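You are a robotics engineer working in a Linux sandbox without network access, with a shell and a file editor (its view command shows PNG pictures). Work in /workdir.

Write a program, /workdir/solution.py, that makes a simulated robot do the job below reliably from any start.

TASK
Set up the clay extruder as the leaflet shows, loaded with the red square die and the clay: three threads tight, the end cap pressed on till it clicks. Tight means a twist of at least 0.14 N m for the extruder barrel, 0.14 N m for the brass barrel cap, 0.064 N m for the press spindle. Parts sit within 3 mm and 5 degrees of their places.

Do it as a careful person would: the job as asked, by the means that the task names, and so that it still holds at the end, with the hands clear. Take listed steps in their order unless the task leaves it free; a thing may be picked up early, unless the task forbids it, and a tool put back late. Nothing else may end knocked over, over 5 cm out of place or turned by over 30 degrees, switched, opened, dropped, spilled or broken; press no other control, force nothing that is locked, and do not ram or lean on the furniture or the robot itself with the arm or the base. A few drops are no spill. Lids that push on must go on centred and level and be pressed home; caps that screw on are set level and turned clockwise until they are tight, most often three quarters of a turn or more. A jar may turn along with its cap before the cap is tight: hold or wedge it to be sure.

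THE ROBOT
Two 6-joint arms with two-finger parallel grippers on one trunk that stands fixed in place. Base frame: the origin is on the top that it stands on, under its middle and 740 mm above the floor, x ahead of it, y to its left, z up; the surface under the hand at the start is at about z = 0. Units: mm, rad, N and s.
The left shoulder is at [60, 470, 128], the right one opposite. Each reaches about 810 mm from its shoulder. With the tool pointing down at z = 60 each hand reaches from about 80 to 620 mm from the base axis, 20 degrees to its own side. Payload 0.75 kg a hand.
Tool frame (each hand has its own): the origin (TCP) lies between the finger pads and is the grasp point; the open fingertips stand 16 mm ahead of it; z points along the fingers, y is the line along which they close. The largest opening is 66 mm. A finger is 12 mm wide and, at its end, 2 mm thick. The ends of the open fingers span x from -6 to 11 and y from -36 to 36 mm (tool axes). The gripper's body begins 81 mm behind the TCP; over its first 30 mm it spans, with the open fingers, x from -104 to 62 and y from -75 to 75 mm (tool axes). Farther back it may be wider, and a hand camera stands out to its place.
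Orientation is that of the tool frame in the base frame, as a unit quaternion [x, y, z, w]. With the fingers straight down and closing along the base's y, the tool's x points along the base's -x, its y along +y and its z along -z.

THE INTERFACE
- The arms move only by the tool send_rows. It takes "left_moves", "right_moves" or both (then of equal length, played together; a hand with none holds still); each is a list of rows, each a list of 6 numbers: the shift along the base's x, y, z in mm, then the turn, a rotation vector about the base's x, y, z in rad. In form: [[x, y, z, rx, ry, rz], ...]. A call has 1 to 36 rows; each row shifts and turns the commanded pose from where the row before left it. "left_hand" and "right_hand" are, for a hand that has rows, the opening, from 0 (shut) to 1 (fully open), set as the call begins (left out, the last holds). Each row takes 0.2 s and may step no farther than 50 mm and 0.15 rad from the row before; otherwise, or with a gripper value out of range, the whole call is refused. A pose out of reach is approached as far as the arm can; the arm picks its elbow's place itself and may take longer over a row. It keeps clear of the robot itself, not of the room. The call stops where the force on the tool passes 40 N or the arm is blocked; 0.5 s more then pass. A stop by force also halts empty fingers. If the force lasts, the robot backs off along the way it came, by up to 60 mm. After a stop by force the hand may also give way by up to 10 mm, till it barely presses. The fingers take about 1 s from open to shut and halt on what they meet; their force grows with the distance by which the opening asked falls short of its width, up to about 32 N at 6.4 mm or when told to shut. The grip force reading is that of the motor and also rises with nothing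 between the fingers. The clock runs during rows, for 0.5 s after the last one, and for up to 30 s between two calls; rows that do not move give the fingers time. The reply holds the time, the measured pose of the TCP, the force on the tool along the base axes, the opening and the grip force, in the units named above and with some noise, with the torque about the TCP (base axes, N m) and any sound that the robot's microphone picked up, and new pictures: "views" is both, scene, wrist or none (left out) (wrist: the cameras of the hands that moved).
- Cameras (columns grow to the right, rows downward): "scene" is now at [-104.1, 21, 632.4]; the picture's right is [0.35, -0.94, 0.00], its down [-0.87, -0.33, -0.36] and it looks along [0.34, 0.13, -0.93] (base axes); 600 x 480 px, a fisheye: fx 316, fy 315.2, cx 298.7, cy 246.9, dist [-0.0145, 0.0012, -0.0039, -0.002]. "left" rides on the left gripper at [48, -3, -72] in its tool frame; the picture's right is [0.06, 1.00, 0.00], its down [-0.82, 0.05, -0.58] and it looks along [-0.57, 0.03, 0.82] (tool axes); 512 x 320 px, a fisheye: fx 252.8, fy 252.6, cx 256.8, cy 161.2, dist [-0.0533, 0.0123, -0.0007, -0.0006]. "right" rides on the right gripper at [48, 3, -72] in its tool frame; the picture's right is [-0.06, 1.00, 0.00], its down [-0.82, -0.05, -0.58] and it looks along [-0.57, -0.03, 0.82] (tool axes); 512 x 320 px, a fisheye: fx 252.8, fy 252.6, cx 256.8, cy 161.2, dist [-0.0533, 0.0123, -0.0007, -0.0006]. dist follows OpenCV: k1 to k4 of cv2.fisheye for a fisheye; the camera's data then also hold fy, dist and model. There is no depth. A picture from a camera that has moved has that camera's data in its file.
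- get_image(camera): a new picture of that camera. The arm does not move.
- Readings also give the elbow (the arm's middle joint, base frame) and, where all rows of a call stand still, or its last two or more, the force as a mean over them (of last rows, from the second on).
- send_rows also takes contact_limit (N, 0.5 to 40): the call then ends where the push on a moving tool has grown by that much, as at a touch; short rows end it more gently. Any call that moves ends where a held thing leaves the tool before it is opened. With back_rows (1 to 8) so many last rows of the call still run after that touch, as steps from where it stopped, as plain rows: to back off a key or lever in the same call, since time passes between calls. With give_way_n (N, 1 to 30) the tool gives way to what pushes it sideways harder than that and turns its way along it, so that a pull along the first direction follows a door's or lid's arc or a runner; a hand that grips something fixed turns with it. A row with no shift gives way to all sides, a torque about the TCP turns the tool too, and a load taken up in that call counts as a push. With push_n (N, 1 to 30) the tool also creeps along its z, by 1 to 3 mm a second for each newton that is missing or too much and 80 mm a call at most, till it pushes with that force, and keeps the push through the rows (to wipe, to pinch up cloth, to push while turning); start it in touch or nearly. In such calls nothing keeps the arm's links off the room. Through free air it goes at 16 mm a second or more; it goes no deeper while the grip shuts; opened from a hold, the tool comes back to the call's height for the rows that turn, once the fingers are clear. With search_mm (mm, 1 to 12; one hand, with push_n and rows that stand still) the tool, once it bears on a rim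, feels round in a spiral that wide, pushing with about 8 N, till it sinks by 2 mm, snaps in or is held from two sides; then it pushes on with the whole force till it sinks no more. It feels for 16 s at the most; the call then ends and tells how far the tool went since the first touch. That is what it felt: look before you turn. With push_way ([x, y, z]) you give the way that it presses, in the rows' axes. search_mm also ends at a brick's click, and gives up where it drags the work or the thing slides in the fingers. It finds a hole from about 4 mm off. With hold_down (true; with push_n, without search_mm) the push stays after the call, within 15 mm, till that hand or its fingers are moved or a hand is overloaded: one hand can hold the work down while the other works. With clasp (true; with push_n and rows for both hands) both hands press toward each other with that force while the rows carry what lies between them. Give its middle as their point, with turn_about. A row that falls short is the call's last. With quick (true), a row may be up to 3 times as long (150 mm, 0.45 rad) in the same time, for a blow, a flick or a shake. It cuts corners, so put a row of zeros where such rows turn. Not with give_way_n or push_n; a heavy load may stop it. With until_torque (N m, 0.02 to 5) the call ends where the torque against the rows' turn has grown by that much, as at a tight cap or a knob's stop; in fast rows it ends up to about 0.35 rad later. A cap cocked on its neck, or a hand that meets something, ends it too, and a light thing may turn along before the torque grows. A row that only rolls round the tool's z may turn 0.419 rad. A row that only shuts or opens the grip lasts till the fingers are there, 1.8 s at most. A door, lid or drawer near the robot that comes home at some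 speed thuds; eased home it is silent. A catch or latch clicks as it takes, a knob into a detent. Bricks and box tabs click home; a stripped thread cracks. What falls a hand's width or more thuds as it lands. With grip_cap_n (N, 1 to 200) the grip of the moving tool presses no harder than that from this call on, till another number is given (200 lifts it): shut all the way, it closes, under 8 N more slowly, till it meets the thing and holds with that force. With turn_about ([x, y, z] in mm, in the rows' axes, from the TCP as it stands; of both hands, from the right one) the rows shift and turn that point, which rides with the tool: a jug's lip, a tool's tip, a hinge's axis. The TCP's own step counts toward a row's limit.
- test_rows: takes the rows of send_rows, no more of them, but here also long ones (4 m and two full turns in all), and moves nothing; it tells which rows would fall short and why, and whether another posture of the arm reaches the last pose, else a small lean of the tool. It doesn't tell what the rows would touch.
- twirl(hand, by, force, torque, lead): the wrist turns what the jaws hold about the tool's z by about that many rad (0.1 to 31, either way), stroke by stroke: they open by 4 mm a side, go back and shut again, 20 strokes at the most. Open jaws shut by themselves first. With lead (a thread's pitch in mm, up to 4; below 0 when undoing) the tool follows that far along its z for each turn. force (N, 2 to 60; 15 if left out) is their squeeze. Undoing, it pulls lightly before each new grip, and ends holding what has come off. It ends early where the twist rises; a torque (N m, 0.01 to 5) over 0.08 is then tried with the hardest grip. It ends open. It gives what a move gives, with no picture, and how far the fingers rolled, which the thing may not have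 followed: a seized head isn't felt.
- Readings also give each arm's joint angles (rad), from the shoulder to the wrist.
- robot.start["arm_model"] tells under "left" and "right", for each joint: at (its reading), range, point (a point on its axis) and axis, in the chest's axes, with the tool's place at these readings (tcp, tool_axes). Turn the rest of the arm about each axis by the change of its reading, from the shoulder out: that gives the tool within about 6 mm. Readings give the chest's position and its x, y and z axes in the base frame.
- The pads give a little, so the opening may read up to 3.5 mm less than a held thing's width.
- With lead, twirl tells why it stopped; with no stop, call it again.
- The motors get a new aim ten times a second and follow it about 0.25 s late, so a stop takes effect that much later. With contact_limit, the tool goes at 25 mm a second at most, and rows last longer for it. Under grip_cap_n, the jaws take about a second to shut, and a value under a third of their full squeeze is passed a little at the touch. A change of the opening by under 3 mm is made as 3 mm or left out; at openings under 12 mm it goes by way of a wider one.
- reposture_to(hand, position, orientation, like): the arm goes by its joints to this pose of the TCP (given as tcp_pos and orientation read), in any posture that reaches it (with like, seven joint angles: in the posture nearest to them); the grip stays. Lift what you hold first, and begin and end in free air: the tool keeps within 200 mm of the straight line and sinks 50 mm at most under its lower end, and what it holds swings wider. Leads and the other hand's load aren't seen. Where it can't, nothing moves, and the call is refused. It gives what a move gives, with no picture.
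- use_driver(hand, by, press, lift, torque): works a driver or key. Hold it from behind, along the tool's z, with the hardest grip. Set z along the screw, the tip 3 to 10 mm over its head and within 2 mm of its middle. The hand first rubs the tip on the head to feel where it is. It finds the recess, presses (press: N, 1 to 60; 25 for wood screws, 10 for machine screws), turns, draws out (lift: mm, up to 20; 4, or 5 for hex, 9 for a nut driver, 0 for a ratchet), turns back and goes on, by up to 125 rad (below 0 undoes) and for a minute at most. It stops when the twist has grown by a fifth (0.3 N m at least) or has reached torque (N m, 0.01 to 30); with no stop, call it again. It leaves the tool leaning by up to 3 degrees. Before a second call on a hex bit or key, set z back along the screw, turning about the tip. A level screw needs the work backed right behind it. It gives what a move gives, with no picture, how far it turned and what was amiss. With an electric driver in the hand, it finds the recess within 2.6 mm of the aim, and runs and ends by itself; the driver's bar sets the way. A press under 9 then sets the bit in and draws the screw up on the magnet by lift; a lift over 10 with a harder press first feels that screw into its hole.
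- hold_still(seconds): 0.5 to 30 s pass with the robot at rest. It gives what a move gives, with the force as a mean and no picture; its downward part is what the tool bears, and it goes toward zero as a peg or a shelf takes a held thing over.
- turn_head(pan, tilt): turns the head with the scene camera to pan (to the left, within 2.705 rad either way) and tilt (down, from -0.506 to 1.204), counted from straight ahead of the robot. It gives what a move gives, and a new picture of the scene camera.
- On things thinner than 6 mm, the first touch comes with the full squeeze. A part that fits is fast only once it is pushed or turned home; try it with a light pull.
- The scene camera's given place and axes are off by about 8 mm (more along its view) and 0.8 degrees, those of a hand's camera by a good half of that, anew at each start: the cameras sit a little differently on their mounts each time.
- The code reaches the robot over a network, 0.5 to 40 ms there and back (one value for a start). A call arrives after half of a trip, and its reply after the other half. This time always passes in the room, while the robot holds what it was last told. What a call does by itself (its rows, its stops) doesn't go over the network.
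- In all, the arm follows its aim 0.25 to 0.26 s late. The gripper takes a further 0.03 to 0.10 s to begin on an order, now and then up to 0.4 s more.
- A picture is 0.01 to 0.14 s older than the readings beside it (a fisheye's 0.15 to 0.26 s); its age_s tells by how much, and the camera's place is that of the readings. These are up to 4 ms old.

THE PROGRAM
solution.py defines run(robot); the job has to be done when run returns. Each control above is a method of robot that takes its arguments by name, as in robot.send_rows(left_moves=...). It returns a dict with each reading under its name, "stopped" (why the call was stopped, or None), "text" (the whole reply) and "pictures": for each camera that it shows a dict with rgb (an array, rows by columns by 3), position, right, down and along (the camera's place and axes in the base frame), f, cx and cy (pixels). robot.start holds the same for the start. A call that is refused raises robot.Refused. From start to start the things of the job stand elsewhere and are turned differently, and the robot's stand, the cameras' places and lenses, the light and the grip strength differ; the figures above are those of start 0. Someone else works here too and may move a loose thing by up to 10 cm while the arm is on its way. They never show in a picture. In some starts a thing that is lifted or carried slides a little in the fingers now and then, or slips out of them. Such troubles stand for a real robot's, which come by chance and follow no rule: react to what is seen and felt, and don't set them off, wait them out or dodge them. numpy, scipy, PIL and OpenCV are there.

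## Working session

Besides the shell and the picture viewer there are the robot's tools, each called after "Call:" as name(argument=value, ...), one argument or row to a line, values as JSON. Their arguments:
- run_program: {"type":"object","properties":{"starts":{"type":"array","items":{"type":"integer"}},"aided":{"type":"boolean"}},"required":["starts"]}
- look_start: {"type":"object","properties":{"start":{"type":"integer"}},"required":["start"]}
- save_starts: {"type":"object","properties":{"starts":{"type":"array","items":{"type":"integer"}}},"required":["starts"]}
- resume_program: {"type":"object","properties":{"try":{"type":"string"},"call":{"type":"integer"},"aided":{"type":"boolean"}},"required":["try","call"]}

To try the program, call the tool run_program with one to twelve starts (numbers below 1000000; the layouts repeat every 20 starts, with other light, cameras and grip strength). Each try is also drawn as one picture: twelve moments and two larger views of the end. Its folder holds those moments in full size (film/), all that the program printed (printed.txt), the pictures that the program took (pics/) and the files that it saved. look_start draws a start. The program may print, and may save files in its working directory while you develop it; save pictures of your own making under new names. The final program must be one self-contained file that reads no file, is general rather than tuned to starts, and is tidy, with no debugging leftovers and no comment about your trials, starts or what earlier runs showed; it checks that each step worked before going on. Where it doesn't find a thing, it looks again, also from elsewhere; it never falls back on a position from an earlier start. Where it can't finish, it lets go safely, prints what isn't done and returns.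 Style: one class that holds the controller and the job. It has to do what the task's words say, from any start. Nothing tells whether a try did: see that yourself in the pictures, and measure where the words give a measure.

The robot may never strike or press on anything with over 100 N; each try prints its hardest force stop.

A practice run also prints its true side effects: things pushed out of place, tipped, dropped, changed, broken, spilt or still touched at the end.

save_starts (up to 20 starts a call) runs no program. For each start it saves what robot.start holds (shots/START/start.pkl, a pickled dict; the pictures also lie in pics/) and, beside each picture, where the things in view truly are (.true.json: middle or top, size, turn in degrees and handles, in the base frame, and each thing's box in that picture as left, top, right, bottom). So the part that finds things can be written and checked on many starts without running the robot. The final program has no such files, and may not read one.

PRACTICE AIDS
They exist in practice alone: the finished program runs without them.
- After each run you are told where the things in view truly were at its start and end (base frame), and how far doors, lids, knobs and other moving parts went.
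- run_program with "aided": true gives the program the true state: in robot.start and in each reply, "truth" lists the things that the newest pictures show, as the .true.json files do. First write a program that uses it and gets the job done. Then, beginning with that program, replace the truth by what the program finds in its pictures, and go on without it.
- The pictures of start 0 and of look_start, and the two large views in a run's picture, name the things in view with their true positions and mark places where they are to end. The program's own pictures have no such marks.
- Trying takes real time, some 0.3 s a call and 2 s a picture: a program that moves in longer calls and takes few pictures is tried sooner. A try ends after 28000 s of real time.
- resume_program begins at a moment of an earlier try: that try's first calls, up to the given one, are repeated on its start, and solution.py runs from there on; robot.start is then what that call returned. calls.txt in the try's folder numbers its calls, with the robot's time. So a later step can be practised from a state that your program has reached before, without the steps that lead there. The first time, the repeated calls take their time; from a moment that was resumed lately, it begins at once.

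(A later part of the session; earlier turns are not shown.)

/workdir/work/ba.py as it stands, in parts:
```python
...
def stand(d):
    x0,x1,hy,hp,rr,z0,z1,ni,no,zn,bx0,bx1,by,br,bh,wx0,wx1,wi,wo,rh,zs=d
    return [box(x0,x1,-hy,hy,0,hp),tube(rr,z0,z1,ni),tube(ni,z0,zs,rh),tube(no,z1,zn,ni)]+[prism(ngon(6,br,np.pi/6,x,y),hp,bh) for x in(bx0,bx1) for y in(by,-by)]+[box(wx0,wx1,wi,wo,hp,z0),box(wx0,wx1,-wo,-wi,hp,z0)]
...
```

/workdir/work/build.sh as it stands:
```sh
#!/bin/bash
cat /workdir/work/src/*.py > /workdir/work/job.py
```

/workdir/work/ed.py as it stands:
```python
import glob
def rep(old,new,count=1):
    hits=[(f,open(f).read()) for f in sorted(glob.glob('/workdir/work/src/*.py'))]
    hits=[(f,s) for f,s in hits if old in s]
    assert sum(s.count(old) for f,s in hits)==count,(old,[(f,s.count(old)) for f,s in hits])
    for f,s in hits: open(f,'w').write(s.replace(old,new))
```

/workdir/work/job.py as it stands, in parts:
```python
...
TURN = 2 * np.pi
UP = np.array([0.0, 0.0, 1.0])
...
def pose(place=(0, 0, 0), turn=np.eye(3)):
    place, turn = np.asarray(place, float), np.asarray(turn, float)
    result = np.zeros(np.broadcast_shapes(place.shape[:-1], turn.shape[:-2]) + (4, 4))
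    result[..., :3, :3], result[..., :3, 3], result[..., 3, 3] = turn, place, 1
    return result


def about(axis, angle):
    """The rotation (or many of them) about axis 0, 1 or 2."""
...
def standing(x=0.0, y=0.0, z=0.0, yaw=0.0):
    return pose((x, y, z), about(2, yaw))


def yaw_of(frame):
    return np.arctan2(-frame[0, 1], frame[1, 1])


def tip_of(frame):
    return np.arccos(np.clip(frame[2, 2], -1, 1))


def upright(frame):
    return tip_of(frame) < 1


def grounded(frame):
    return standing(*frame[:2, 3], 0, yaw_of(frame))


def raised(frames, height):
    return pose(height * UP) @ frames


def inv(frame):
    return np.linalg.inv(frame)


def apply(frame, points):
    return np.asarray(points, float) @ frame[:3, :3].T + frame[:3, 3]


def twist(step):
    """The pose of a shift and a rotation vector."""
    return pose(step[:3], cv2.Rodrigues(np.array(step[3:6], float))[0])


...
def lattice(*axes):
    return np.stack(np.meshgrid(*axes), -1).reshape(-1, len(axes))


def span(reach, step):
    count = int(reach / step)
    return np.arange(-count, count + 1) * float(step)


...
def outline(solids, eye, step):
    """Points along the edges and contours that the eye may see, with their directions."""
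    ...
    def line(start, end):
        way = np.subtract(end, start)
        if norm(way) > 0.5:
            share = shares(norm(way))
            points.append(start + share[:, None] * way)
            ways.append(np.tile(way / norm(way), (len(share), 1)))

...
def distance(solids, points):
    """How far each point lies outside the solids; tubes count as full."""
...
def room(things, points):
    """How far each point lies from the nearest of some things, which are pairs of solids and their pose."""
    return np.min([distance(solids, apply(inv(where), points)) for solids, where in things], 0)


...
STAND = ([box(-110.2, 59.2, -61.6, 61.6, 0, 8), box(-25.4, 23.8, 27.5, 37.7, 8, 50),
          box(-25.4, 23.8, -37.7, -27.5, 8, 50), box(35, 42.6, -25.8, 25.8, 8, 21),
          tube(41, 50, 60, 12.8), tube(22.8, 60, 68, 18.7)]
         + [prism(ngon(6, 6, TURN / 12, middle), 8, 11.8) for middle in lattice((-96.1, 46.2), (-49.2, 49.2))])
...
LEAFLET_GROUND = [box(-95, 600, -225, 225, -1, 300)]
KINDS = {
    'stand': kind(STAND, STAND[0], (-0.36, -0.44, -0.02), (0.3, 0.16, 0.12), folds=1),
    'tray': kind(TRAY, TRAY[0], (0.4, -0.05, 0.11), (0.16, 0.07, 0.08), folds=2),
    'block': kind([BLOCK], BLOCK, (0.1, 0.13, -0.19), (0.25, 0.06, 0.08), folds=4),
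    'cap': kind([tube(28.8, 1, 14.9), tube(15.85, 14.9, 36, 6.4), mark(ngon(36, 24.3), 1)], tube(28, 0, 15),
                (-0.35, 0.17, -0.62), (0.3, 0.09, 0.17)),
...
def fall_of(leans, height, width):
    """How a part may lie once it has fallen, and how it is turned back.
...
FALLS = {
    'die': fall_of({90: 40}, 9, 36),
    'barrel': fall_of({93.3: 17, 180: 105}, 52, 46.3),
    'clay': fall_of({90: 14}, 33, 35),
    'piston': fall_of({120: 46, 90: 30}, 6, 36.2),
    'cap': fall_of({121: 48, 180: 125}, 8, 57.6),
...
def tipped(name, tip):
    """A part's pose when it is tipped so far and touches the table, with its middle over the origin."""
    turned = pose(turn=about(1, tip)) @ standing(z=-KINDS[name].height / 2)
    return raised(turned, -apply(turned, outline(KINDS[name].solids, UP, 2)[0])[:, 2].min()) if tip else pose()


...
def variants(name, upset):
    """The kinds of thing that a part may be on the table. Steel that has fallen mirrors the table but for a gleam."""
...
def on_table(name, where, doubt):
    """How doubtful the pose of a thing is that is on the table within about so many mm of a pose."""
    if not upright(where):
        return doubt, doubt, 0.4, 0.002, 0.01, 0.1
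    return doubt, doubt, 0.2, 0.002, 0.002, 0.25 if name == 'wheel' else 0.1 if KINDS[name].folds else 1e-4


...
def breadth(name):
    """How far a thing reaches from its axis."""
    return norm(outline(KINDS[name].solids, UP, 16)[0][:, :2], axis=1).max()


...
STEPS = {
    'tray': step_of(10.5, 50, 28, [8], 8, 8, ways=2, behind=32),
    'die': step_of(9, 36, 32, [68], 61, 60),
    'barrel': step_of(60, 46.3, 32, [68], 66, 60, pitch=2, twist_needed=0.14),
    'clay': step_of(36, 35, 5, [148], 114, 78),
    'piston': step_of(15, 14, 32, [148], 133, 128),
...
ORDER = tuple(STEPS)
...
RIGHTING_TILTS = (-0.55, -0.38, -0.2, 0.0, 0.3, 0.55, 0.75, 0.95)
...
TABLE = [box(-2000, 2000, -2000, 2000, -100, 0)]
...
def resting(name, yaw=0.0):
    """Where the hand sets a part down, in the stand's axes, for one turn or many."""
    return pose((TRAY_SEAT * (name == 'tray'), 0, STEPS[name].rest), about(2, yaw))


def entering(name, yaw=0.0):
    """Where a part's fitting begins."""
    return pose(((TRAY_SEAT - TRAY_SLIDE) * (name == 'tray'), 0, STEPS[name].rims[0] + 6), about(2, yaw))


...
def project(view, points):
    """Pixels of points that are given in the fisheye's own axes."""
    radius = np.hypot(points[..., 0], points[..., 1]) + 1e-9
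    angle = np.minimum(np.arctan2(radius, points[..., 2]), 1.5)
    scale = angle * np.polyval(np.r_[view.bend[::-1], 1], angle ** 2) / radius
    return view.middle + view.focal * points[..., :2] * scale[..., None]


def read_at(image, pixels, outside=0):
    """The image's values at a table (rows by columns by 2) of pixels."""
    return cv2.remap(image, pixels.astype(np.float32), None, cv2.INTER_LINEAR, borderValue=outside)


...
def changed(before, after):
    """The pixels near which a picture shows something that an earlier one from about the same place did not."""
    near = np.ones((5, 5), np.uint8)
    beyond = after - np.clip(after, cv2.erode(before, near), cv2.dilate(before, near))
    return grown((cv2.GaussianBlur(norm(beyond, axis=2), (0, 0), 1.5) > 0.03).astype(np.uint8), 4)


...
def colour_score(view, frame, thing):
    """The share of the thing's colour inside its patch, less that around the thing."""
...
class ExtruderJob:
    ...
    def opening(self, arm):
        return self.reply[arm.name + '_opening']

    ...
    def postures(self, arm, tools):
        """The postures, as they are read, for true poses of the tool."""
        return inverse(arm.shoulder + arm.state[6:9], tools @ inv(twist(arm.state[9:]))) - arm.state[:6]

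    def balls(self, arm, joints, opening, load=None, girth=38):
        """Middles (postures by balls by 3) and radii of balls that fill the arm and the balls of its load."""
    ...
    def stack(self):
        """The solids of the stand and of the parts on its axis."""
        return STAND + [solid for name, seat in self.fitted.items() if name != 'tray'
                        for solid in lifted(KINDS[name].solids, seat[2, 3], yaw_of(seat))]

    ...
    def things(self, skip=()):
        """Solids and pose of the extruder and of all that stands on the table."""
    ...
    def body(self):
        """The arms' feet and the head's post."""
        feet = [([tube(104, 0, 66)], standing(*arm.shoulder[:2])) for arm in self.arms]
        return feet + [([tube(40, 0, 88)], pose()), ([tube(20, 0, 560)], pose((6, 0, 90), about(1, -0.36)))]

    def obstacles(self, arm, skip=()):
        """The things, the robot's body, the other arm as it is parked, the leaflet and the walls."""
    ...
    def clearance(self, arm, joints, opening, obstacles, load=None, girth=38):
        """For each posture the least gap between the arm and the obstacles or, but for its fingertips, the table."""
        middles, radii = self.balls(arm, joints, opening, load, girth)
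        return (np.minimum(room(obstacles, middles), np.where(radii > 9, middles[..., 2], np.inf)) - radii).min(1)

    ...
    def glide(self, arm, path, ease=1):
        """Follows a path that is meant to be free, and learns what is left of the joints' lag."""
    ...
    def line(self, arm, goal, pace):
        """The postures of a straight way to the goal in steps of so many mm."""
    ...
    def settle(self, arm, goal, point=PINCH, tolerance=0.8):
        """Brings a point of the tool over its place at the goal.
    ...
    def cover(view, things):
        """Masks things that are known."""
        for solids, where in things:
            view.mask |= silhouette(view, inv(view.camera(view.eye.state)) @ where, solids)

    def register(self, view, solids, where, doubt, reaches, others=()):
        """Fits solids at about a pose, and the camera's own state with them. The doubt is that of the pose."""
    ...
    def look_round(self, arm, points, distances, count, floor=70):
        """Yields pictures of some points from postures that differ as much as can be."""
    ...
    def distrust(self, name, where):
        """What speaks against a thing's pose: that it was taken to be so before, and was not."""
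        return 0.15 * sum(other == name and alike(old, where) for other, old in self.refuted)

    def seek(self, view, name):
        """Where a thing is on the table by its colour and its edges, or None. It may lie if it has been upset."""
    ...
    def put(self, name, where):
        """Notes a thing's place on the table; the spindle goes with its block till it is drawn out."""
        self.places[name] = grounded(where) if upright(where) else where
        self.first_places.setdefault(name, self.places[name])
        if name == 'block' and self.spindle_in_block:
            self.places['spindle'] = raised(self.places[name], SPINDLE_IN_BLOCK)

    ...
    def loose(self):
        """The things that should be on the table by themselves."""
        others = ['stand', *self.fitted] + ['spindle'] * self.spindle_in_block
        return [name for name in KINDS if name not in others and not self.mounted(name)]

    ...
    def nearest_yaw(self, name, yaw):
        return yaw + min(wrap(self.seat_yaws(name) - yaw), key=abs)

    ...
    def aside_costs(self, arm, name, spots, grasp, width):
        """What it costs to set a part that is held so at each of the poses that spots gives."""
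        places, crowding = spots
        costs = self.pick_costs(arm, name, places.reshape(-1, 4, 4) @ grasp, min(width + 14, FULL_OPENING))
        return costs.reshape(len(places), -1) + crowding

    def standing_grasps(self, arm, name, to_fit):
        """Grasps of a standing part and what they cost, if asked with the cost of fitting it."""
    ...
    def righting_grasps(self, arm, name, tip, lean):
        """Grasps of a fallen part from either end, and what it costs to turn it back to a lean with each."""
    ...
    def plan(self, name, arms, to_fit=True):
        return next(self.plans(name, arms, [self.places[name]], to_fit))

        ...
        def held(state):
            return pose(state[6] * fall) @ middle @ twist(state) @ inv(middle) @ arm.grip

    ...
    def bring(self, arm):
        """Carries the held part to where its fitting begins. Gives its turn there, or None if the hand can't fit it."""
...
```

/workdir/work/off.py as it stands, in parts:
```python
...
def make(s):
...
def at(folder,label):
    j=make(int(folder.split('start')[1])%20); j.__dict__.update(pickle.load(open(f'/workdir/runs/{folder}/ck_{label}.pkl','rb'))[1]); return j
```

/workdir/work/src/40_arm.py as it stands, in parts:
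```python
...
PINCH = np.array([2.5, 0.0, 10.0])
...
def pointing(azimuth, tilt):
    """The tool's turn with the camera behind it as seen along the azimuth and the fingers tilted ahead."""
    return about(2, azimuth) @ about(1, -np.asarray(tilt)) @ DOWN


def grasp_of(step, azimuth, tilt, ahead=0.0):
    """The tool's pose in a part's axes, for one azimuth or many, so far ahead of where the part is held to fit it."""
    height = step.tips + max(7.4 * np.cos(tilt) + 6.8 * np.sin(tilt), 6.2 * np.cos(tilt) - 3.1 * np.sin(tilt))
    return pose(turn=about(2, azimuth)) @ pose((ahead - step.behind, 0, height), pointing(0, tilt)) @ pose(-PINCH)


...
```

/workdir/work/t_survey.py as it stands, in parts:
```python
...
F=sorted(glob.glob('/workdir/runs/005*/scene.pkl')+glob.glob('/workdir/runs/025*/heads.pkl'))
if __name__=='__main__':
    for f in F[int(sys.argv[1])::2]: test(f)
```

View /workdir/work/a.png

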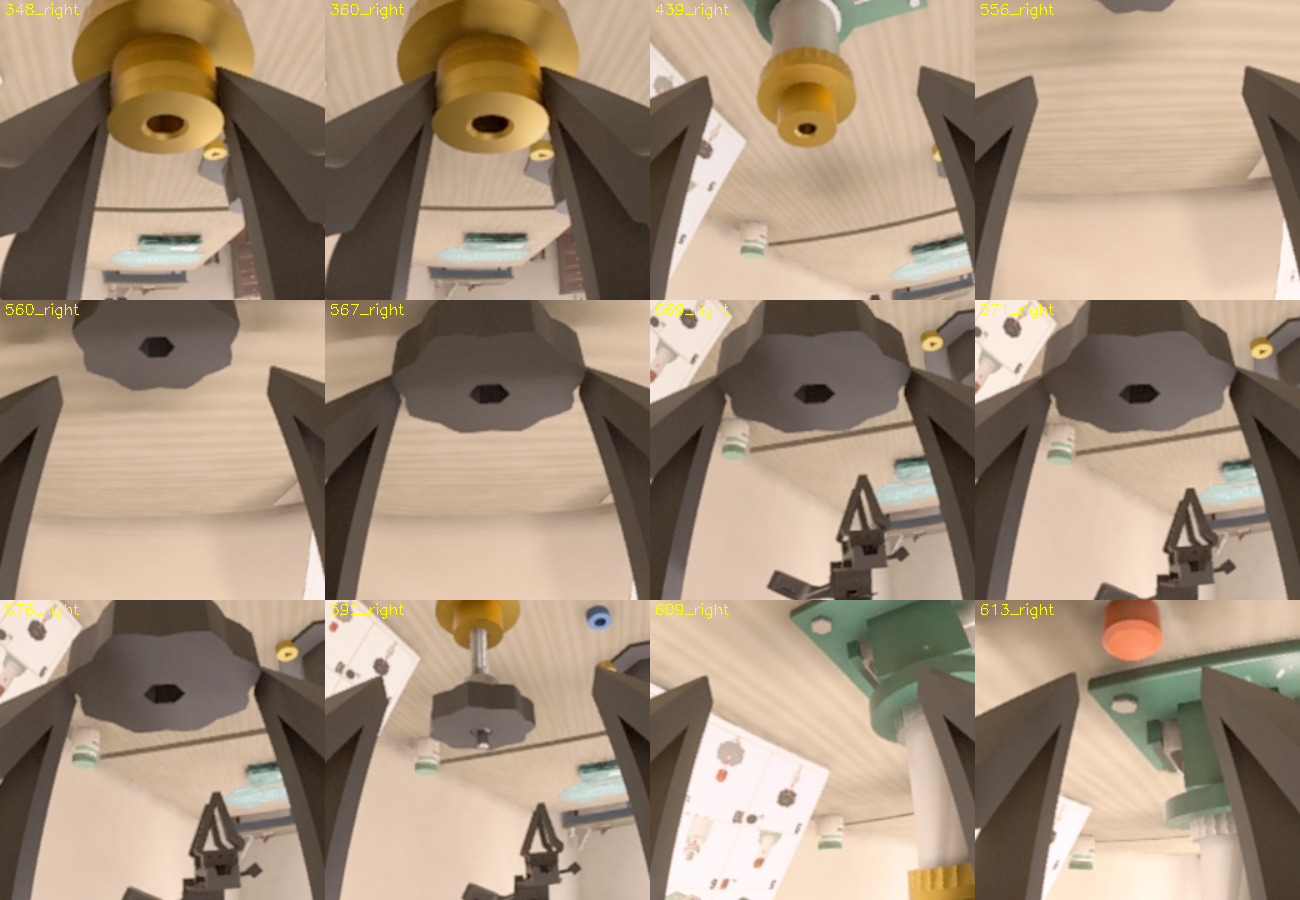

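```bash
cd /workdir/work; export OMP_NUM_THREADS=1 OPENBLAS_NUM_THREADS=1; cp -r src src_old8; cat > t_wall.py <<'E'
from off import *
import job
# fallen parts that have rolled against something: share that can be gripped
def scene(name,k):
    j=make([0,3,5,11,12,6,9,14,1,7][k%10]); j.leaflet=standing(650,0) if j.leaflet is None else j.leaflet
    for n in ORDER:
        w=j.places.pop(n)
        if n==name: break
        j.fitted[n]=standing(*resting(n)[:2,3],STEPS[n].seat)
    return j
if __name__=='__main__':
  for name in sys.argv[1].split(','):
    name=name.replace('_',' '); tip=list(FALLS[name].leans)[0]; out=[]; t0=time.time(); rng=np.random.default_rng(1)
    pts=outline(KINDS[name].solids,UP,3)[0]
    for k in range(int(sys.argv[2])):
        j=scene(name,k); obs=j.things()+j.body()
        while True:
            w=standing(rng.uniform(100,450),rng.uniform(-350,350),0,rng.uniform(0,TURN))@tipped(name,tip)
            if room(obs,apply(w,pts)).min()<3: continue
            way=w[:3,1]*rng.choice([-1,1])
            for _ in range(200):
                w=pose(way)@w
                if room(obs,apply(w,pts)).min()<.5: break
            else: continue
            break
        what=min(range(len(obs)),key=lambda i:room([obs[i]],apply(w,pts)).min()); nm=[n for n,t in KINDS.items() if t.solids is obs[what][0]]
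        nm=nm[0][:4] if nm else 'body' if what>=len(obs)-4 else 'stan'
        j.places[name]=w; a=j.plan(name,j.arms).cost; b=a if a<100 else j.plan(name,j.arms,False).cost
        out.append(nm+':'+('%.0f'%a if a<100 else 'm%.0f'%b if b<100 else '--'))
    print(name,' '.join(out),'fail',sum('--' in o for o in out),'%.0fs'%(time.time()-t0),flush=True)
E
(python t_wall.py barrel,clay,die 16 > s0.txt 2>&1 &  python t_wall.py end_cap,spindle,piston,cap 16 > s1.txt 2>&1; wait); cat s0.txt s1.txt
```

```text
barrel stan:2 stan:1 end :2 whee:2 bloc:1 end :1 bloc:2 stan:2 tria:2 cap:-- bloc:2 roun:1 tria:2 stan:2 bloc:-- cap:2 fail 2 43s
clay body:-- whee:-- stan:m3 bloc:-- pist:3 bloc:4 roun:4 stan:2 end :3 stan:m4 bloc:-- stan:m3 bloc:4 cap:-- stan:5 body:m2 fail 5 68s
die bloc:m7 whee:-- bloc:-- barr:-- stan:3 stan:2 roun:5 stan:3 stan:5 roun:-- stan:4 bloc:-- roun:3 roun:7 roun:-- tria:-- fail 7 64s
end cap bloc:-- body:-- bloc:-- bloc:-- bloc:-- roun:-- stan:m6 bloc:6 roun:-- roun:-- stan:-- bloc:-- stan:-- stan:-- stan:6 stan:-- fail 13 108s
spindle tria:5 stan:2 roun:-- stan:m6 stan:-- body:m4 roun:1 whee:3 body:2 tria:-- roun:-- end :2 whee:2 roun:4 whee:-- tria:6 fail 5 33s
piston bloc:m2 body:-- tria:2 bloc:m1 stan:4 roun:-- tria:6 stan:5 stan:3 body:-- roun:-- stan:5 whee:-- roun:-- stan:4 tria:-- fail 7 46s
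cap bloc:4 body:-- tria:1 bloc:m1 whee:2 tria:3 bloc:-- bloc:-- roun:3 tria:1 bloc:-- body:-- stan:m0 stan:m0 whee:2 end :2 fail 5 69s
```

```bash
cd /workdir/work; export OMP_NUM_THREADS=1 OPENBLAS_NUM_THREADS=1; cat > t_x.py <<'E'
from t_wall import *
j=scene('barrel',8); name='barrel'; tip=np.radians(93.3); tip=list(FALLS[name].leans)[0]
print(j.stand[:3,3])
for yaw in (134+90,):
    w=standing(145,350,0,np.radians(yaw))@tipped(name,tip); j.places[name]=w
    print('axis',w[:3,2].round(2),'room',room(j.body(),apply(w,outline(KINDS[name].solids,UP,3)[0])).min())
    arm=j.arms[0]; grasps,later=j.righting_grasps(arm,name,tip,tip); tools=w@grasps; q=j.postures(arm,tools)
    for g,l,qq,c in zip(lattice((0,np.pi),RIGHTING_TILTS),later,q,j.clearance(arm,q,64,j.obstacles(arm,(name,)))): print(g,round(l,1),qq.round(2).tolist(),round(c,1))
E
python t_x.py; ls ../runs/040_start201/pics | grep left.png | tail -12 | tr '\n' ' '; cat drops.py | head -30
```

```text
[350. -20.   0.]
axis [-0.7 -0.7 -0.1] room 14.01393284405718
[ 0.  -0.6] 0.6 [-1.58, 1.54, -2.4, 0.42, 1.15, 0.53] -2.9
[ 3.1 -0.6] 0.6 [-0.28, 1.66, -2.52, -0.54, 1.07, -0.7] -15.5
[ 0.  -0.4] 0.3 [-1.46, 1.67, -2.45, 0.34, 1.06, 0.71] -2.8
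[ 3.1 -0.4] 0.3 [-0.47, 1.78, -2.54, -0.43, 0.99, -0.96] -10.0
[ 0.  -0.2] 0.1 [-1.28, 1.79, -2.49, 0.22, 0.97, 0.96] -4.3
[ 3.1 -0.2] 0.1 [-0.7, 1.86, -2.54, -0.25, 0.93, -1.32] -7.4
[0. 0.] 0.0 [-1.02, 1.87, -2.52, -0.0, 0.92, 1.35] -5.9
[3.1 0. ] 0.0 [-0.99, 1.87, -2.52, 0.0, 0.92, -1.76] -6.3
[0.  0.3] 0.2 [-0.6, 1.84, -2.54, -0.36, 0.96, 2.0] -7.6
[3.1 0.3] 0.2 [-1.36, 1.74, -2.47, 0.3, 1.02, -2.31] -3.9
[0.  0.6] 1.2 [-0.31, 1.68, -2.53, -0.55, 1.08, 2.42] -12.9
[3.1 0.6] 1.2 [-1.57, 1.56, -2.41, 0.43, 1.15, -2.6] -2.2
[0.  0.8] 2.1 [-0.14, 1.51, -2.5, -0.62, 1.18, 2.65] -16.4
[3.1 0.8] 1.7 [-1.68, 1.39, -2.35, 0.48, 1.26, -2.75] -1.6
[0.  0.9] 2.2 [-0.03, 1.31, -2.46, -0.66, 1.27, 2.82] -19.7
[3.1 0.9] 2.3 [-1.75, 1.22, -2.29, 0.51, 1.37, -2.85] 2.1
210_left.png 220_left.png 230_left.png 240_left.png 250_left.png 260_left.png 262_left.png 272_left.png 274_left.png 284_left.png 286_left.png 296_left.png import glob,re,sys,collections
took=collections.Counter(); 
for f in sorted(sum((glob.glob(f'/workdir/runs/{r}_start*/log.txt') for r in sys.argv[1:]),[])):
    last=None
    for l in open(f):
        m=re.match(r'\[(\d+)\] TOOK (.*?) (left|right) (fit|aside) at \[(.*?)\] tilt ([\d.]+).*open ([\d.]+) grip ([\d.]+)',l)
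        if m: last=m; took[m[2],round(float(m[6])/.13)]+=1
        if 'SETBACK' in l and ('left the tool' in l or 'not seen in the fingers' in l) and last:
            print(f.split('/')[3],last[2],last[3],'tilt',last[6],'open',last[7],'grip',last[8],'calls after',int(l[1:l.index(']')])-int(last[1]),re.search(r'row \d+',l)[0] if 'row' in l else 'unseen',l.split()[-2])
for n in sorted({k[0] for k in took}): print(n,[took[n,i] for i in range(6)])
```

```bash
cd /workdir/work; python drops.py 02? 03? 2>/dev/null | grep _start | cut -c1-130
```

```text
027_start100 barrel left tilt 0.40 open 46.4 grip 32.6 calls after 14 row 4 travel
027_start103 barrel left tilt 0.01 open 46.1 grip 32.7 calls after 15 row 4 travel
027_start107 tray right tilt 0.00 open 49.0 grip 22.7 calls after 4 unseen check_grip
027_start109 die left tilt 0.01 open 34.0 grip 18.1 calls after 8 row 7 travel
027_start110 clay left tilt 0.13 open 34.8 grip 6.1 calls after 3 row 7 travel
027_start111 barrel left tilt 0.00 open 46.4 grip 32.8 calls after 20 row 11 travel
030_start103 tray left tilt 0.01 open 49.0 grip 22.4 calls after 3 row 10 travel
030_start103 tray left tilt 0.00 open 49.0 grip 21.9 calls after 3 row 5 travel
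030_start103 spindle left tilt 0.28 open 20.5 grip 32.8 calls after 15 row 5 travel
030_start103 spindle left tilt 0.27 open 20.8 grip 32.8 calls after 14 row 11 travel
030_start108 barrel left tilt 0.00 open 46.4 grip 21.4 calls after 28 row 5 travel
030_start108 barrel left tilt 0.01 open 46.4 grip 21.9 calls after 15 row 7 travel
030_start108 barrel left tilt 0.00 open 46.4 grip 21.8 calls after 20 row 10 travel
030_start108 barrel left tilt 0.01 open 45.7 grip 21.9 calls after 18 row 10 travel
030_start110 clay left tilt 0.12 open 34.8 grip 5.7 calls after 3 row 8 travel
030_start117 barrel left tilt 0.00 open 46.0 grip 23.9 calls after 22 row 5 travel
030_start117 barrel left tilt 0.02 open 45.2 grip 23.9 calls after 18 row 11 travel
030_start117 barrel left tilt 0.00 open 45.2 grip 24.2 calls after 20 row 2 carry
031_start103 cap right tilt 0.26 open 31.4 grip 33.0 calls after 2 row 6 travel
031_start110 tray right tilt 0.00 open 49.0 grip 22.8 calls after 3 row 6 travel
032_start120 clay right tilt 0.39 open 34.8 grip 3.7 calls after 1 row 6 rise
032_start120 clay right tilt 0.39 open 34.5 grip 6.4 calls after 1 row 6 rise
032_start122 barrel right tilt 0.52 open 45.9 grip 32.8 calls after 3 row 5 travel
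032_start127 spindle right tilt 0.39 open 20.3 grip 32.2 calls after 1 row 7 rise
032_start130 end cap left tilt 0.01 open 19.0 grip 23.5 calls after 3 unseen check_grip
032_start130 end cap left tilt 0.01 open 19.0 grip 23.5 calls after 6 unseen check_grip
032_start130 end cap left tilt 0.01 open 19.0 grip 23.5 calls after 9 unseen check_grip
032_start130 end cap left tilt 0.01 open 19.0 grip 23.5 calls after 12 unseen check_grip
032_start131 barrel left tilt 0.01 open 46.2 grip 24.9 calls after 3 row 7 travel
033_start6 cap left tilt 0.55 open 57.2 grip 26.7 calls after 2 row 15 glide
036_start127 barrel left tilt 0.25 open 44.9 grip 32.0 calls after 3 row 6 travel
036_start131 wheel right tilt 0.52 open 57.0 grip 24.7 calls after 3 row 10 travel
036_start131 wheel right tilt 0.51 open 57.0 grip 24.7 calls after 1 row 6 rise
036_start133 wheel right tilt 0.53 open 55.1 grip 25.9 calls after 3 row 8 travel
036_start137 wheel right tilt 0.00 open 55.0 grip 25.7 calls after 2 row 14 travel
037_start143 wheel right tilt 0.01 open 55.2 grip 25.5 calls after 2 row 6 travel
037_start143 wheel right tilt 0.00 open 55.2 grip 25.0 calls after 2 row 7 travel
037_start144 cap left tilt 0.00 open 31.4 grip 32.9 calls after 2 row 8 travel
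037_start145 barrel right tilt 0.13 open 45.1 grip 32.9 calls after 3 row 5 travel
039_start161 tray left tilt 0.00 open 48.9 grip 25.8 calls after 3 row 5 glide
039_start161 die right tilt 0.01 open 35.1 grip 32.4 calls after 3 unseen check_grip
039_start161 die right tilt 0.01 open 35.1 grip 32.4 calls after 8 unseen check_grip
039_start161 die right tilt 0.01 open 35.1 grip 32.4 calls after 13 unseen check_grip
039_start161 die right tilt 0.01 open 35.1 grip 32.4 calls after 18 unseen check_grip
039_start161 die right tilt 0.01 open 35.1 grip 32.4 calls after 23 unseen check_grip
039_start162 spindle right tilt 0.13 open 20.9 grip 31.7 calls after 1 row 7 glide
039_start162 spindle right tilt 0.29 open 20.3 grip 31.8 calls after 2 row 5 glide
```

```bash
cd /workdir/work; export OMP_NUM_THREADS=1 OPENBLAS_NUM_THREADS=1; python t_right.py 1.3 die,end_cap,barrel 5 > r0.txt 2>&1 & cat > e13.py <<'E'
from ed import rep
# ---- things
rep('''def fall_of(leans, height, width):
    """How a part may lie once it has fallen, and how it is turned back.

    leans gives for each angle (degrees) by which it may lie tipped the angle at which the hand lets it go again.
    Meanwhile it is gripped at this height of its axis, where it is so wide.
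    """
    return Record(leans={np.radians(tip): np.radians(lean) for tip, lean in leans.items()}, height=height, width=width)
''','''def fall_of(leans, *holds):
    """How a part may lie once it has fallen, and how it is turned back.

    leans gives for each angle (degrees) by which it may lie tipped the angle at which the hand lets it go again.
    holds are heights on its axis where it can be gripped, each with its width there; it is turned by the first.
    """
    return Record(leans={np.radians(tip): np.radians(lean) for tip, lean in leans.items()}, holds=holds)
''')
rep('''    'die': fall_of({90: 40}, 9, 36),
    'barrel': fall_of({93.3: 17, 180: 105}, 52, 46.3),
    'clay': fall_of({90: 14}, 33, 35),
    'piston': fall_of({120: 46, 90: 30}, 6, 36.2),
    'cap': fall_of({121: 48, 180: 125}, 8, 57.6),
    'spindle': fall_of({84: 0, 0: 0}, 58, 21.4),
    'end cap': fall_of({90: 33, 180: 115}, 7.5, 20),
''','''    'die': fall_of({90: 40}, (9, 36)),
    'barrel': fall_of({93.3: 17, 180: 105}, (52, 46.3), (26, 46.3), (76, 46.3)),
    'clay': fall_of({90: 14}, (33, 35), (14, 35)),
    'piston': fall_of({120: 46, 90: 30}, (6, 36.2)),
    'cap': fall_of({121: 48, 180: 125}, (8, 57.6)),
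    'spindle': fall_of({84: 0, 0: 0}, (58, 21.4), (32, 10)),
    'end cap': fall_of({90: 33, 180: 115}, (7.5, 20)),
''')
rep('''def settled(name, where):''','''def lying_tip(name, where):
    """Of the angles by which a part may be tipped on the table, the one that is nearest to a pose."""
    return 0.0 if upright(where) else min(FALLS[name].leans, key=lambda tip: abs(tip - tip_of(where)) + (tip == 0))


def perched(name, where):
    """Tells whether a thing in this pose would need more than the table to rest on."""
    tip = lying_tip(name, where)
    return abs(tip - tip_of(where)) > 0.06 or where[2, 3] > tipped(name, tip)[2, 3] + 3


def settled(name, where):''')
rep('''    """How doubtful the pose of a thing is that is on the table within about so many mm of a pose."""
    if not upright(where):
        return doubt, doubt, 0.4, 0.002, 0.01, 0.1
    return doubt, doubt, 0.2, 0.002, 0.002, 0.25 if name == 'wheel' else 0.1 if KINDS[name].folds else 1e-4
''','''    """How doubtful the pose of a loose thing is that is within about so many mm of a pose."""
    yaw = 0.25 if name == 'wheel' else 0.1 if KINDS[name].folds or not upright(where) else 1e-4
    if perched(name, where):
        return doubt, doubt, 3, 0.002 + 0.08 * where[2, 2] ** 2, 0.08, yaw
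    return (doubt, doubt, 0.2, 0.002, 0.002, yaw) if upright(where) else (doubt, doubt, 0.4, 0.002, 0.01, yaw)
''')
rep('''def headroom(name):''','''def lying_grasps(name, tip, height, azimuths, tilts, above=0.0):
    """Tool poses in a fallen part's axes that grip it at a height of its axis, or so far above that."""
    lying = tipped(name, tip)
    return inv(lying) @ pose(apply(lying, height * UP) + above * UP, pointing(azimuths, tilts)) @ pose(-PINCH - 2.5 * UP)


def shifting_grasps(name, tip):
    """Yields widths, grasps and their costs for taking a fallen part away from what it lies against.

    The hand may lean to either side, and it may grip a short roll by its ends.
    """
    azimuths, tilts, rolls = lattice((0, np.pi), span(0.5, 0.25), span(0.6, 0.2)).T
    for height, width in FALLS[name].holds:
        grasps = pose(turn=about(2, rolls)) @ lying_grasps(name, tip, height, azimuths, tilts)
        yield width, grasps, tilts ** 2 + 4 * rolls ** 2
    if len(KINDS[name].solids) < 4 and abs(tip - TURN / 4) < 0.01:
        length, (azimuths, tilts) = KINDS[name].height, lattice((-TURN / 4, TURN / 4), span(0.8, 0.2)).T
        yield length, lying_grasps(name, tip, length / 2, azimuths, tilts, breadth(name) - 9), 1 + tilts ** 2


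def headroom(name):''')
# ---- arm
rep('''def tilt_cost(tilt):''','''def backed(tools, height):
    """Tool poses drawn back from a grasp: as straight up as the plane of the fingers allows."""
    way = UP - tools[..., :3, 1] * tools[..., 2:3, 1]
    return pose(height * way / norm(way, axis=-1, keepdims=True)) @ tools


def tilt_cost(tilt):''')
# ---- motion
rep('''anchored=False, held=None, grip=None, lean=None, shunned=[])''','''anchored=False, held=None, grip=None, width=None, lean=None, shunned=[])''')
rep('''        return name in self.places and self.places[name][2, 3] > 7 and upright(self.places[name])
''','''        if name not in self.places or name not in ORDER or not upright(self.places[name]):
            return False
        x, y, z = (inv(self.stand) @ self.places[name])[:3, 3]
        return entering(name)[0, 3] - 12 < x < 12 and abs(y) < 12 and z > STEPS[name].seat - 4
''')
rep('''        """For each posture the least gap between the arm and the obstacles or, but for its fingertips, the table."""
        middles, radii = self.balls(arm, joints, opening, load, girth)
        return (np.minimum(room(obstacles, middles), np.where(radii > 9, middles[..., 2], np.inf)) - radii).min(1)
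''','''        """For each posture the least gap between the arm and the obstacles or the table.

        The fingertips may come much closer to the table than the rest.
        """
        middles, radii = self.balls(arm, joints, opening, load, girth)
        heights = (middles[..., 2] - radii) * np.where(radii > 9, 1, 4)
        return np.minimum(room(obstacles, middles) - radii, heights).min(1)
''')
# ---- handling
rep('''self.postures(arm, raised(tools, share * (headroom(name) + 15)))''','''self.postures(arm, backed(tools, share * (headroom(name) + 15)))''')
rep('''        """Grasps of a standing part and what they cost, if asked with the cost of fitting it."""''',
'''        """The width of a standing part, its grasps and what they cost, if asked with the cost of fitting it."""''')
rep('''        return np.concatenate([grasp_of(step, azimuths, tilt, ahead) for tilt, ahead in holds]), costs''',
'''        return step.width, np.concatenate([grasp_of(step, azimuths, tilt, ahead) for tilt, ahead in holds]), costs''')
rep('''        """Grasps of a fallen part from either end, and what it costs to turn it back to a lean with each."""
        fall, spots, lying = FALLS[name], self.spots(arm, name, lean), tipped(name, tip)
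        azimuths, tilts = lattice((0, np.pi), RIGHTING_TILTS).T
        grasps = inv(lying) @ pose(apply(lying, fall.height * UP), pointing(azimuths, tilts)) @ pose(-PINCH - 2.5 * UP)
        later = [self.aside_costs(arm, name, spots, grasp, fall.width).min()
                 + (np.pi - tip_of(tipped(name, lean) @ grasp)) ** 2 for grasp in grasps]
        return grasps, tilts ** 2 + later
''','''        """The width of a fallen part, grasps from either end and what it costs to turn it to a lean with each."""
        (height, width), spots = FALLS[name].holds[0], self.spots(arm, name, lean)
        azimuths, tilts = lattice((0, np.pi), RIGHTING_TILTS).T
        grasps = lying_grasps(name, tip, height, azimuths, tilts)
        later = [self.aside_costs(arm, name, spots, grasp, width).min()
                 + (np.pi - tip_of(tipped(name, lean) @ grasp)) ** 2 for grasp in grasps]
        return width, grasps, tilts ** 2 + later
''')
rep('''        if upright(places[0]):
            lean, width, over = None, STEPS[name].width, headroom(name)
            options = [self.standing_grasps(arm, name, to_fit) for arm in arms]
        else:
            tip = min(FALLS[name].leans, key=lambda some: abs(some - tip_of(places[0])))
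            lean, width, over = FALLS[name].leans[tip] if to_fit else tip, FALLS[name].width, 45
            options = [self.righting_grasps(arm, name, tip, lean) for arm in arms]
        for where in places:
            best = Record(cost=100.0, arm=None, lean=lean, width=width, over=over)
            for arm, (grasps, later) in zip(arms, options):
''','''        tip = lying_tip(name, places[0])
        if not tip:
            lean, options = None, [(arm, *self.standing_grasps(arm, name, to_fit)) for arm in arms]
        elif to_fit:
            lean = FALLS[name].leans[tip]
            options = [(arm, *self.righting_grasps(arm, name, tip, lean)) for arm in arms]
        else:
            lean, options = tip, [(arm, *some) for arm in arms for some in shifting_grasps(name, tip)]
        for where in places:
            best = Record(cost=100.0, arm=None, lean=lean, over=45 if tip else headroom(name))
            for arm, width, grasps, later in options:
''')
rep('''                for spare, extra in ((18, 0), (9, 0.6)):''','''                for spare, extra in ((18, 0), (9, 0.6), (5, 6)):''')
rep('''                        best.arm, best.grasp = arm, grasps[costs.argmin()]
''','''                        best.arm, best.width, best.grasp = arm, width, grasps[costs.argmin()]
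''')
rep('''np.array([raised(tool, plan.over + 15), raised(tool, -2)])''','''np.array([backed(tool, plan.over + 15), backed(tool, -2)])''')
rep('''np.array([raised(tool, height) for height in np.linspace(highest, lowest, 6)])''','''np.array([backed(tool, height) for height in np.linspace(highest, lowest, 6)])''')
rep('''            self.settle(arm, raised(tool, plan.over), tolerance=1.2)
            self.glide(arm, self.line(arm, raised(tool, 1.5), 6))''','''            self.settle(arm, backed(tool, plan.over), tolerance=1.2)
            self.glide(arm, self.line(arm, backed(tool, 1.5), 6))''')
rep('''        arm.held, arm.grip, arm.lean = name, twist(uncentred) @ inv(plan.grasp), plan.lean
''','''        arm.held, arm.grip, arm.width, arm.lean = name, twist(uncentred) @ inv(plan.grasp), plan.width, plan.lean
''')
rep('''        if result.found < 0.35:
            raise RuntimeError(f'the {arm.held} is not seen in the fingers')
        arm.grip = held(result.state)
''','''        if result.found > 0.35:
            arm.grip = held(result.state)
        elif arm.held not in self.upset:
            self.upset.add(arm.held)
            raise RuntimeError(f'the {arm.held} is not seen in the fingers')
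''')
rep('''max(self.opening(arm), STEPS[name].width) + 14)''','''max(self.opening(arm), arm.width) + 14)''')
# ---- job
rep('''            if self.opening(arm) > STEPS[name].width - 6:''','''            if self.opening(arm) > arm.width - 6:''')
rep('''            self.spindle_in_block |= name == 'spindle'
        arm.held = None''','''            if norm(at[:2, 3]) < 60:
                self.places[name] = self.stand @ resting(name, self.nearest_yaw(name, yaw_of(at)))
            elif name == 'spindle':
                self.spindle_in_block = True
        arm.held = None''')
rep('''        yaw = self.bring(arm) if arm.lean is None else None''','''        yaw = None if arm.held in self.upset else self.bring(arm)''')
rep('''name in self.loose() and name in FALLS:''','''name in self.loose():''')
# ---- seeing
rep('''        """Tells at which points a thing may be. None has fallen where the head sees what it saw at first."""
        fine = room(self.body() + [(LEAFLET_GROUND, self.leaflet)], points) > (16 if thing.fallen else 4)
        if thing.fallen:
            first, last = self.overviews[0], self.overviews[-1]
            pixels = project(last, apply(inv(last.camera(self.head.state)), points))
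            fine &= read_at(changed(first.tones, last.tones) | last.mask, pixels, 1) > 0
        return fine
''','''        """Tells at which points a thing may be.

        Where the head sees what it saw at first, nothing has fallen over and nothing has come to lie on another thing.
        """
        fine = room(self.body() + [(LEAFLET_GROUND, self.leaflet)], points) > (16 if thing.fallen else 4)
        if self.upset:
            first, last = self.overviews[0], self.overviews[-1]
            pixels = project(last, apply(inv(last.camera(self.head.state)), points))
            new = read_at(changed(first.tones, last.tones) | last.mask, pixels, 1) > 0
            fine &= new if thing.fallen or thing.stray else True
        return fine
''') if 0 else None
E
python e13.py; wait; cat r0.txt; ./build.sh; (python t_wall.py barrel,clay,die 16 > s0.txt 2>&1 &  python t_wall.py end_cap,spindle,piston,cap 16 > s1.txt 2>&1; wait); cat s0.txt s1.txt;  python t_right.py 1.3 die,end_cap,barrel 5
```

```text
die 90 1(17>33) 4(11>39) 0(17>33) 2(0>50) 6(17>33) 8s
end cap 90 1(17>40) 1(32>25) 4(22>35) 1(17>40) 1(32>25) 10s
end cap 180 2(22>43) 1(32>33) 1(32>33) 1(32>33) 1(32>33) 15s
barrel 93 1(32>45) 1(32>45) 2(17>59) 1(17>59) 2(32>45) 5s
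barrel 180 1(32>43) 1(32>43) 1(32>43) 2(54>21) 1(43>32) 11s
barrel stan:2 stan:1 end :2 whee:2 bloc:1 end :1 bloc:2 stan:2 tria:2 cap:12 bloc:2 roun:1 tria:2 stan:2 bloc:m0 cap:2 fail 0 33s
clay body:m2 whee:m1 stan:m0 bloc:m1 pist:3 bloc:4 roun:4 stan:2 end :3 stan:m1 bloc:m2 stan:m1 bloc:4 cap:m1 stan:5 body:m0 fail 0 42s
die bloc:m6 whee:m1 bloc:m1 barr:m1 stan:3 stan:2 roun:5 stan:3 stan:5 roun:m1 stan:4 bloc:m2 roun:3 roun:7 roun:m1 tria:m1 fail 0 57s
end cap bloc:-- body:m6 bloc:m6 bloc:m6 bloc:-- roun:m2 stan:m4 bloc:6 roun:m2 roun:m5 stan:m12 bloc:-- stan:m5 stan:m5 stan:6 stan:m4 fail 3 51s
spindle tria:5 stan:2 roun:m0 stan:m0 stan:m4 body:m2 roun:1 whee:3 body:2 tria:m0 roun:m0 end :2 whee:2 roun:4 whee:-- tria:6 fail 1 11s
piston bloc:m1 body:-- tria:2 bloc:m0 stan:4 roun:m2 tria:6 stan:5 stan:3 body:m4 roun:m2 stan:5 whee:m1 roun:m2 stan:4 tria:m2 fail 1 43s
cap bloc:4 body:-- tria:1 bloc:m0 whee:2 tria:3 bloc:11 bloc:12 roun:3 tria:1 bloc:m1 body:-- stan:m0 stan:m0 whee:2 end :2 fail 2 43s
die 90 1(17>33) 4(11>39) 0(17>33) 2(0>50) 6(17>33) 13s
end cap 90 1(17>40) 1(32>25) 4(22>35) 1(17>40) 1(32>25) 12s
end cap 180 2(22>43) 1(32>33) 1(32>33) 1(32>33) 1(32>33) 23s
barrel 93 1(32>45) 1(32>45) 2(17>59) 1(17>59) 2(32>45) 9s
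barrel 180 1(32>43) 1(32>43) 1(32>43) 2(54>21) 1(43>32) 18s
```

```bash
cd /workdir/work; export OMP_NUM_THREADS=1 OPENBLAS_NUM_THREADS=1; cat > e14.py <<'E'
from ed import rep
rep('''    if len(KINDS[name].solids) < 4 and abs(tip - TURN / 4) < 0.01:''','''    if name in ('die', 'clay', 'end cap') and tip < 2:''')
rep('''        """Notes the places of those of the things that a picture shows. Gives the names of the others."""
        self.cover(view, self.things(skip=names))
        for name in list(names):
            where = self.seek(view, name)
            if where is not None and room(self.things(skip=[*names, 'spindle']), where[:3, 3] + 4 * UP) > 0:
                self.put(name, where)
                self.cover(view, [(KINDS[name].solids, where)])
                names = [other for other in names if other != name]
        return names
''','''        """Notes the places of those of the things that a picture shows. Gives the names of the others.

        What is known is masked, but a part that has been upset is also sought on the stand and on the block.
        """
        bare = view.mask
        for name in list(names):
            known = [*names, 'stand', 'block'] if name in self.upset else names
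            view.mask, view.flows = bare.copy(), {}
            self.cover(view, self.things(skip=known) + [(self.stack()[len(STAND):], self.stand)])
            where = self.seek(view, name)
            if where is not None and room(self.things(skip=[*known, 'spindle']), where[:3, 3] + 4 * UP) > 0:
                self.put(name, where)
                names = [other for other in names if other != name]
        return names
''')
rep('''        """The pose of a part that stands or lies any way round at about a point, or None."""
        others, best, least = self.things(skip=(name,)), None, 0
        for thing in variants(name, True):
            for yaw in np.add.outer(thing.yaws[::2], thing.flips).flat:
                guess = standing(*middle[:2], 0, yaw) @ thing.rest
                result = self.register(view, thing.solids, guess, on_table(name, guess, 10), (6, 4, 3, 2), others)
                score = result.merit + result.found + 0.1 * upright(guess) - self.distrust(name, result.pose)
                if result.found > 0.55 and score > least and colour_score(view, result.frame, thing) > 0.1:
                    best, least = result.pose, score
        return best
''','''        """The pose of a part that stands or lies any way round at about a point, on other things too, or None."""
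        others, best, least = self.things(skip=(name,)), None, 0
        reach = np.hypot(breadth(name), KINDS[name].height / 2) + 12
        lifts = [0] + [lift for lift in (6, 30) if room(others, np.r_[middle[:2], lift]) < reach]
        for thing in variants(name, True):
            for yaw, lift in lattice(np.add.outer(thing.yaws[::2], thing.flips).ravel(), lifts):
                guess = standing(*middle[:2], lift, yaw) @ thing.rest
                result = self.register(view, thing.solids, guess, on_table(name, guess, 10), (6, 4, 3, 2), others)
                for _ in range(2 * (lift > 0 and result.found > 0.35)):
                    result = self.register(view, thing.solids, result.pose, on_table(name, guess, 3), (6, 4, 2), others)
                score = (result.merit + result.found + 0.1 * upright(guess) - 0.1 * (lift > 0)
                         - 0.03 * abs(self.sunk(name, result.pose)) - self.distrust(name, result.pose))
                if result.found > 0.55 and score > least and colour_score(view, result.frame, thing) > 0.1:
                    best, least = result.pose, score
        return best

    def sunk(self, name, where):
        """How far a pose would have to be raised, for the thing to rest on the table or on what is there."""
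        lifts = span(8, 0.5)
        points = apply(where, outline(KINDS[name].solids, UP, 3)[0]) + lifts[:, None, None] * UP
        inside = room(self.things(skip=(name,)) + [(TABLE, pose())], points).min(1) < -1.25
        return lifts[inside].max(initial=-8) + 1.5
''')
rep('''        looks = (self.look_round(arm, [middle], (130''','''        looks = (self.look_round(arm, [middle + 8 * UP], (130''')
rep('''        self.places[name] = grounded(where) if upright(where) else where
''','''        if perched(name, where):
            where = raised(where, np.clip(self.sunk(name, where), -2, 2))
        elif upright(where):
            where = grounded(where)
        self.places[name] = where
''')
rep('''        """Notes a thing's place on the table; the spindle goes with its block till it is drawn out."""''',
'''        """Notes a loose thing's place; the spindle goes with its block till it is drawn out."""''')
rep('''        limit = 100 if name == 'spindle' or name in self.moved or not upright(self.places[name]) else 5
''','''        limit = 100 if name in self.moved or name not in self.loose() else 5 if upright(self.places[name]) else 8
''')
rep('''            self.dropped = True
''','''            self.moved.discard(name)
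            self.dropped = True
''')
rep('''    return np.min([distance(solids, apply(inv(where), points)) for solids, where in things], 0)''',
'''    return np.min([distance(solids, apply(inv(where), points)) for solids, where in things], 0, initial=np.inf)''')
E
python e14.py; ./build.sh; grep -n "EXAM die" ../runs/039_start161/log.txt | head -3;  grep -n "EXAM spindle\|seemed" ../runs/039_start164/log.txt | head -4; grep "recognise" ../runs/039_start164/log.txt | awk '$1>"[640]"{print $1}' | uniq | tr '\n' ' '; grep " fit .*recognise" ../runs/039_start161/log.txt | awk '{print $1}' | uniq | tr '\n' ' '; ls ../runs/039_start16[14]/ck_* | sed 's/.*start//' | tr '\n' ' '
```

```text
168:[166] EXAM die [308.6 -86.3  18. ] 90 47 truth ([311.0, -96.0, 13.0], -71.0, 17, [-2.0, 28.0])
187:[181] EXAM die [311.3 -94.9  17.9] 90 -51 truth ([311.0, -96.0, 13.0], -71.0, 17, [-2.0, 28.0])
204:[196] EXAM die [308.4 -88.1  18. ] 90 32 truth ([311.0, -96.0, 13.0], -71.0, 17, [-2.0, 28.0])
816:[660] SETBACK  the spindle is not where it seemed to be < advance advance identify identify
853:[685] SETBACK  the spindle is not where it seemed to be < advance advance identify identify
882:[703] EXAM spindle [ 264.2 -133.7   10. ] 84 -130 truth ([252.0, -142.0, 41.0], 2.0, 81, [20.0, 61.0])
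990:[745] SETBACK  the spindle is not where it seemed to be < advance advance identify identify
[680] [683] [685] [703] [740] [775] [876] [896] [166] [181] [196] [211] [224] [226] [242] [245] [266] [282] [298] [301] [317] [320] 161/ck_131.pkl 161/ck_161.pkl 161/ck_177.pkl 161/ck_192.pkl 161/ck_207.pkl 161/ck_222.pkl 161/ck_238.pkl 161/ck_261.pkl 161/ck_278.pkl 161/ck_294.pkl 161/ck_313.pkl 161/ck_345.pkl 161/ck_350.pkl 161/ck_39.pkl 161/ck_65.pkl 161/ck_90.pkl 164/ck_1017.pkl 164/ck_113.pkl 164/ck_128.pkl 164/ck_152.pkl 164/ck_184.pkl 164/ck_213.pkl 164/ck_259.pkl 164/ck_287.pkl 164/ck_315.pkl 164/ck_39.pkl 164/ck_394.pkl 164/ck_422.pkl 164/ck_461.pkl 164/ck_488.pkl 164/ck_519.pkl 164/ck_605.pkl 164/ck_631.pkl 164/ck_64.pkl 164/ck_653.pkl 164/ck_676.pkl 164/ck_701.pkl 164/ck_735.pkl 164/ck_770.pkl 164/ck_821.pkl 164/ck_856.pkl 164/ck_869.pkl 164/ck_87.pkl 164/ck_894.pkl 164/ck_942.pkl 164/ck_967.pkl 
```

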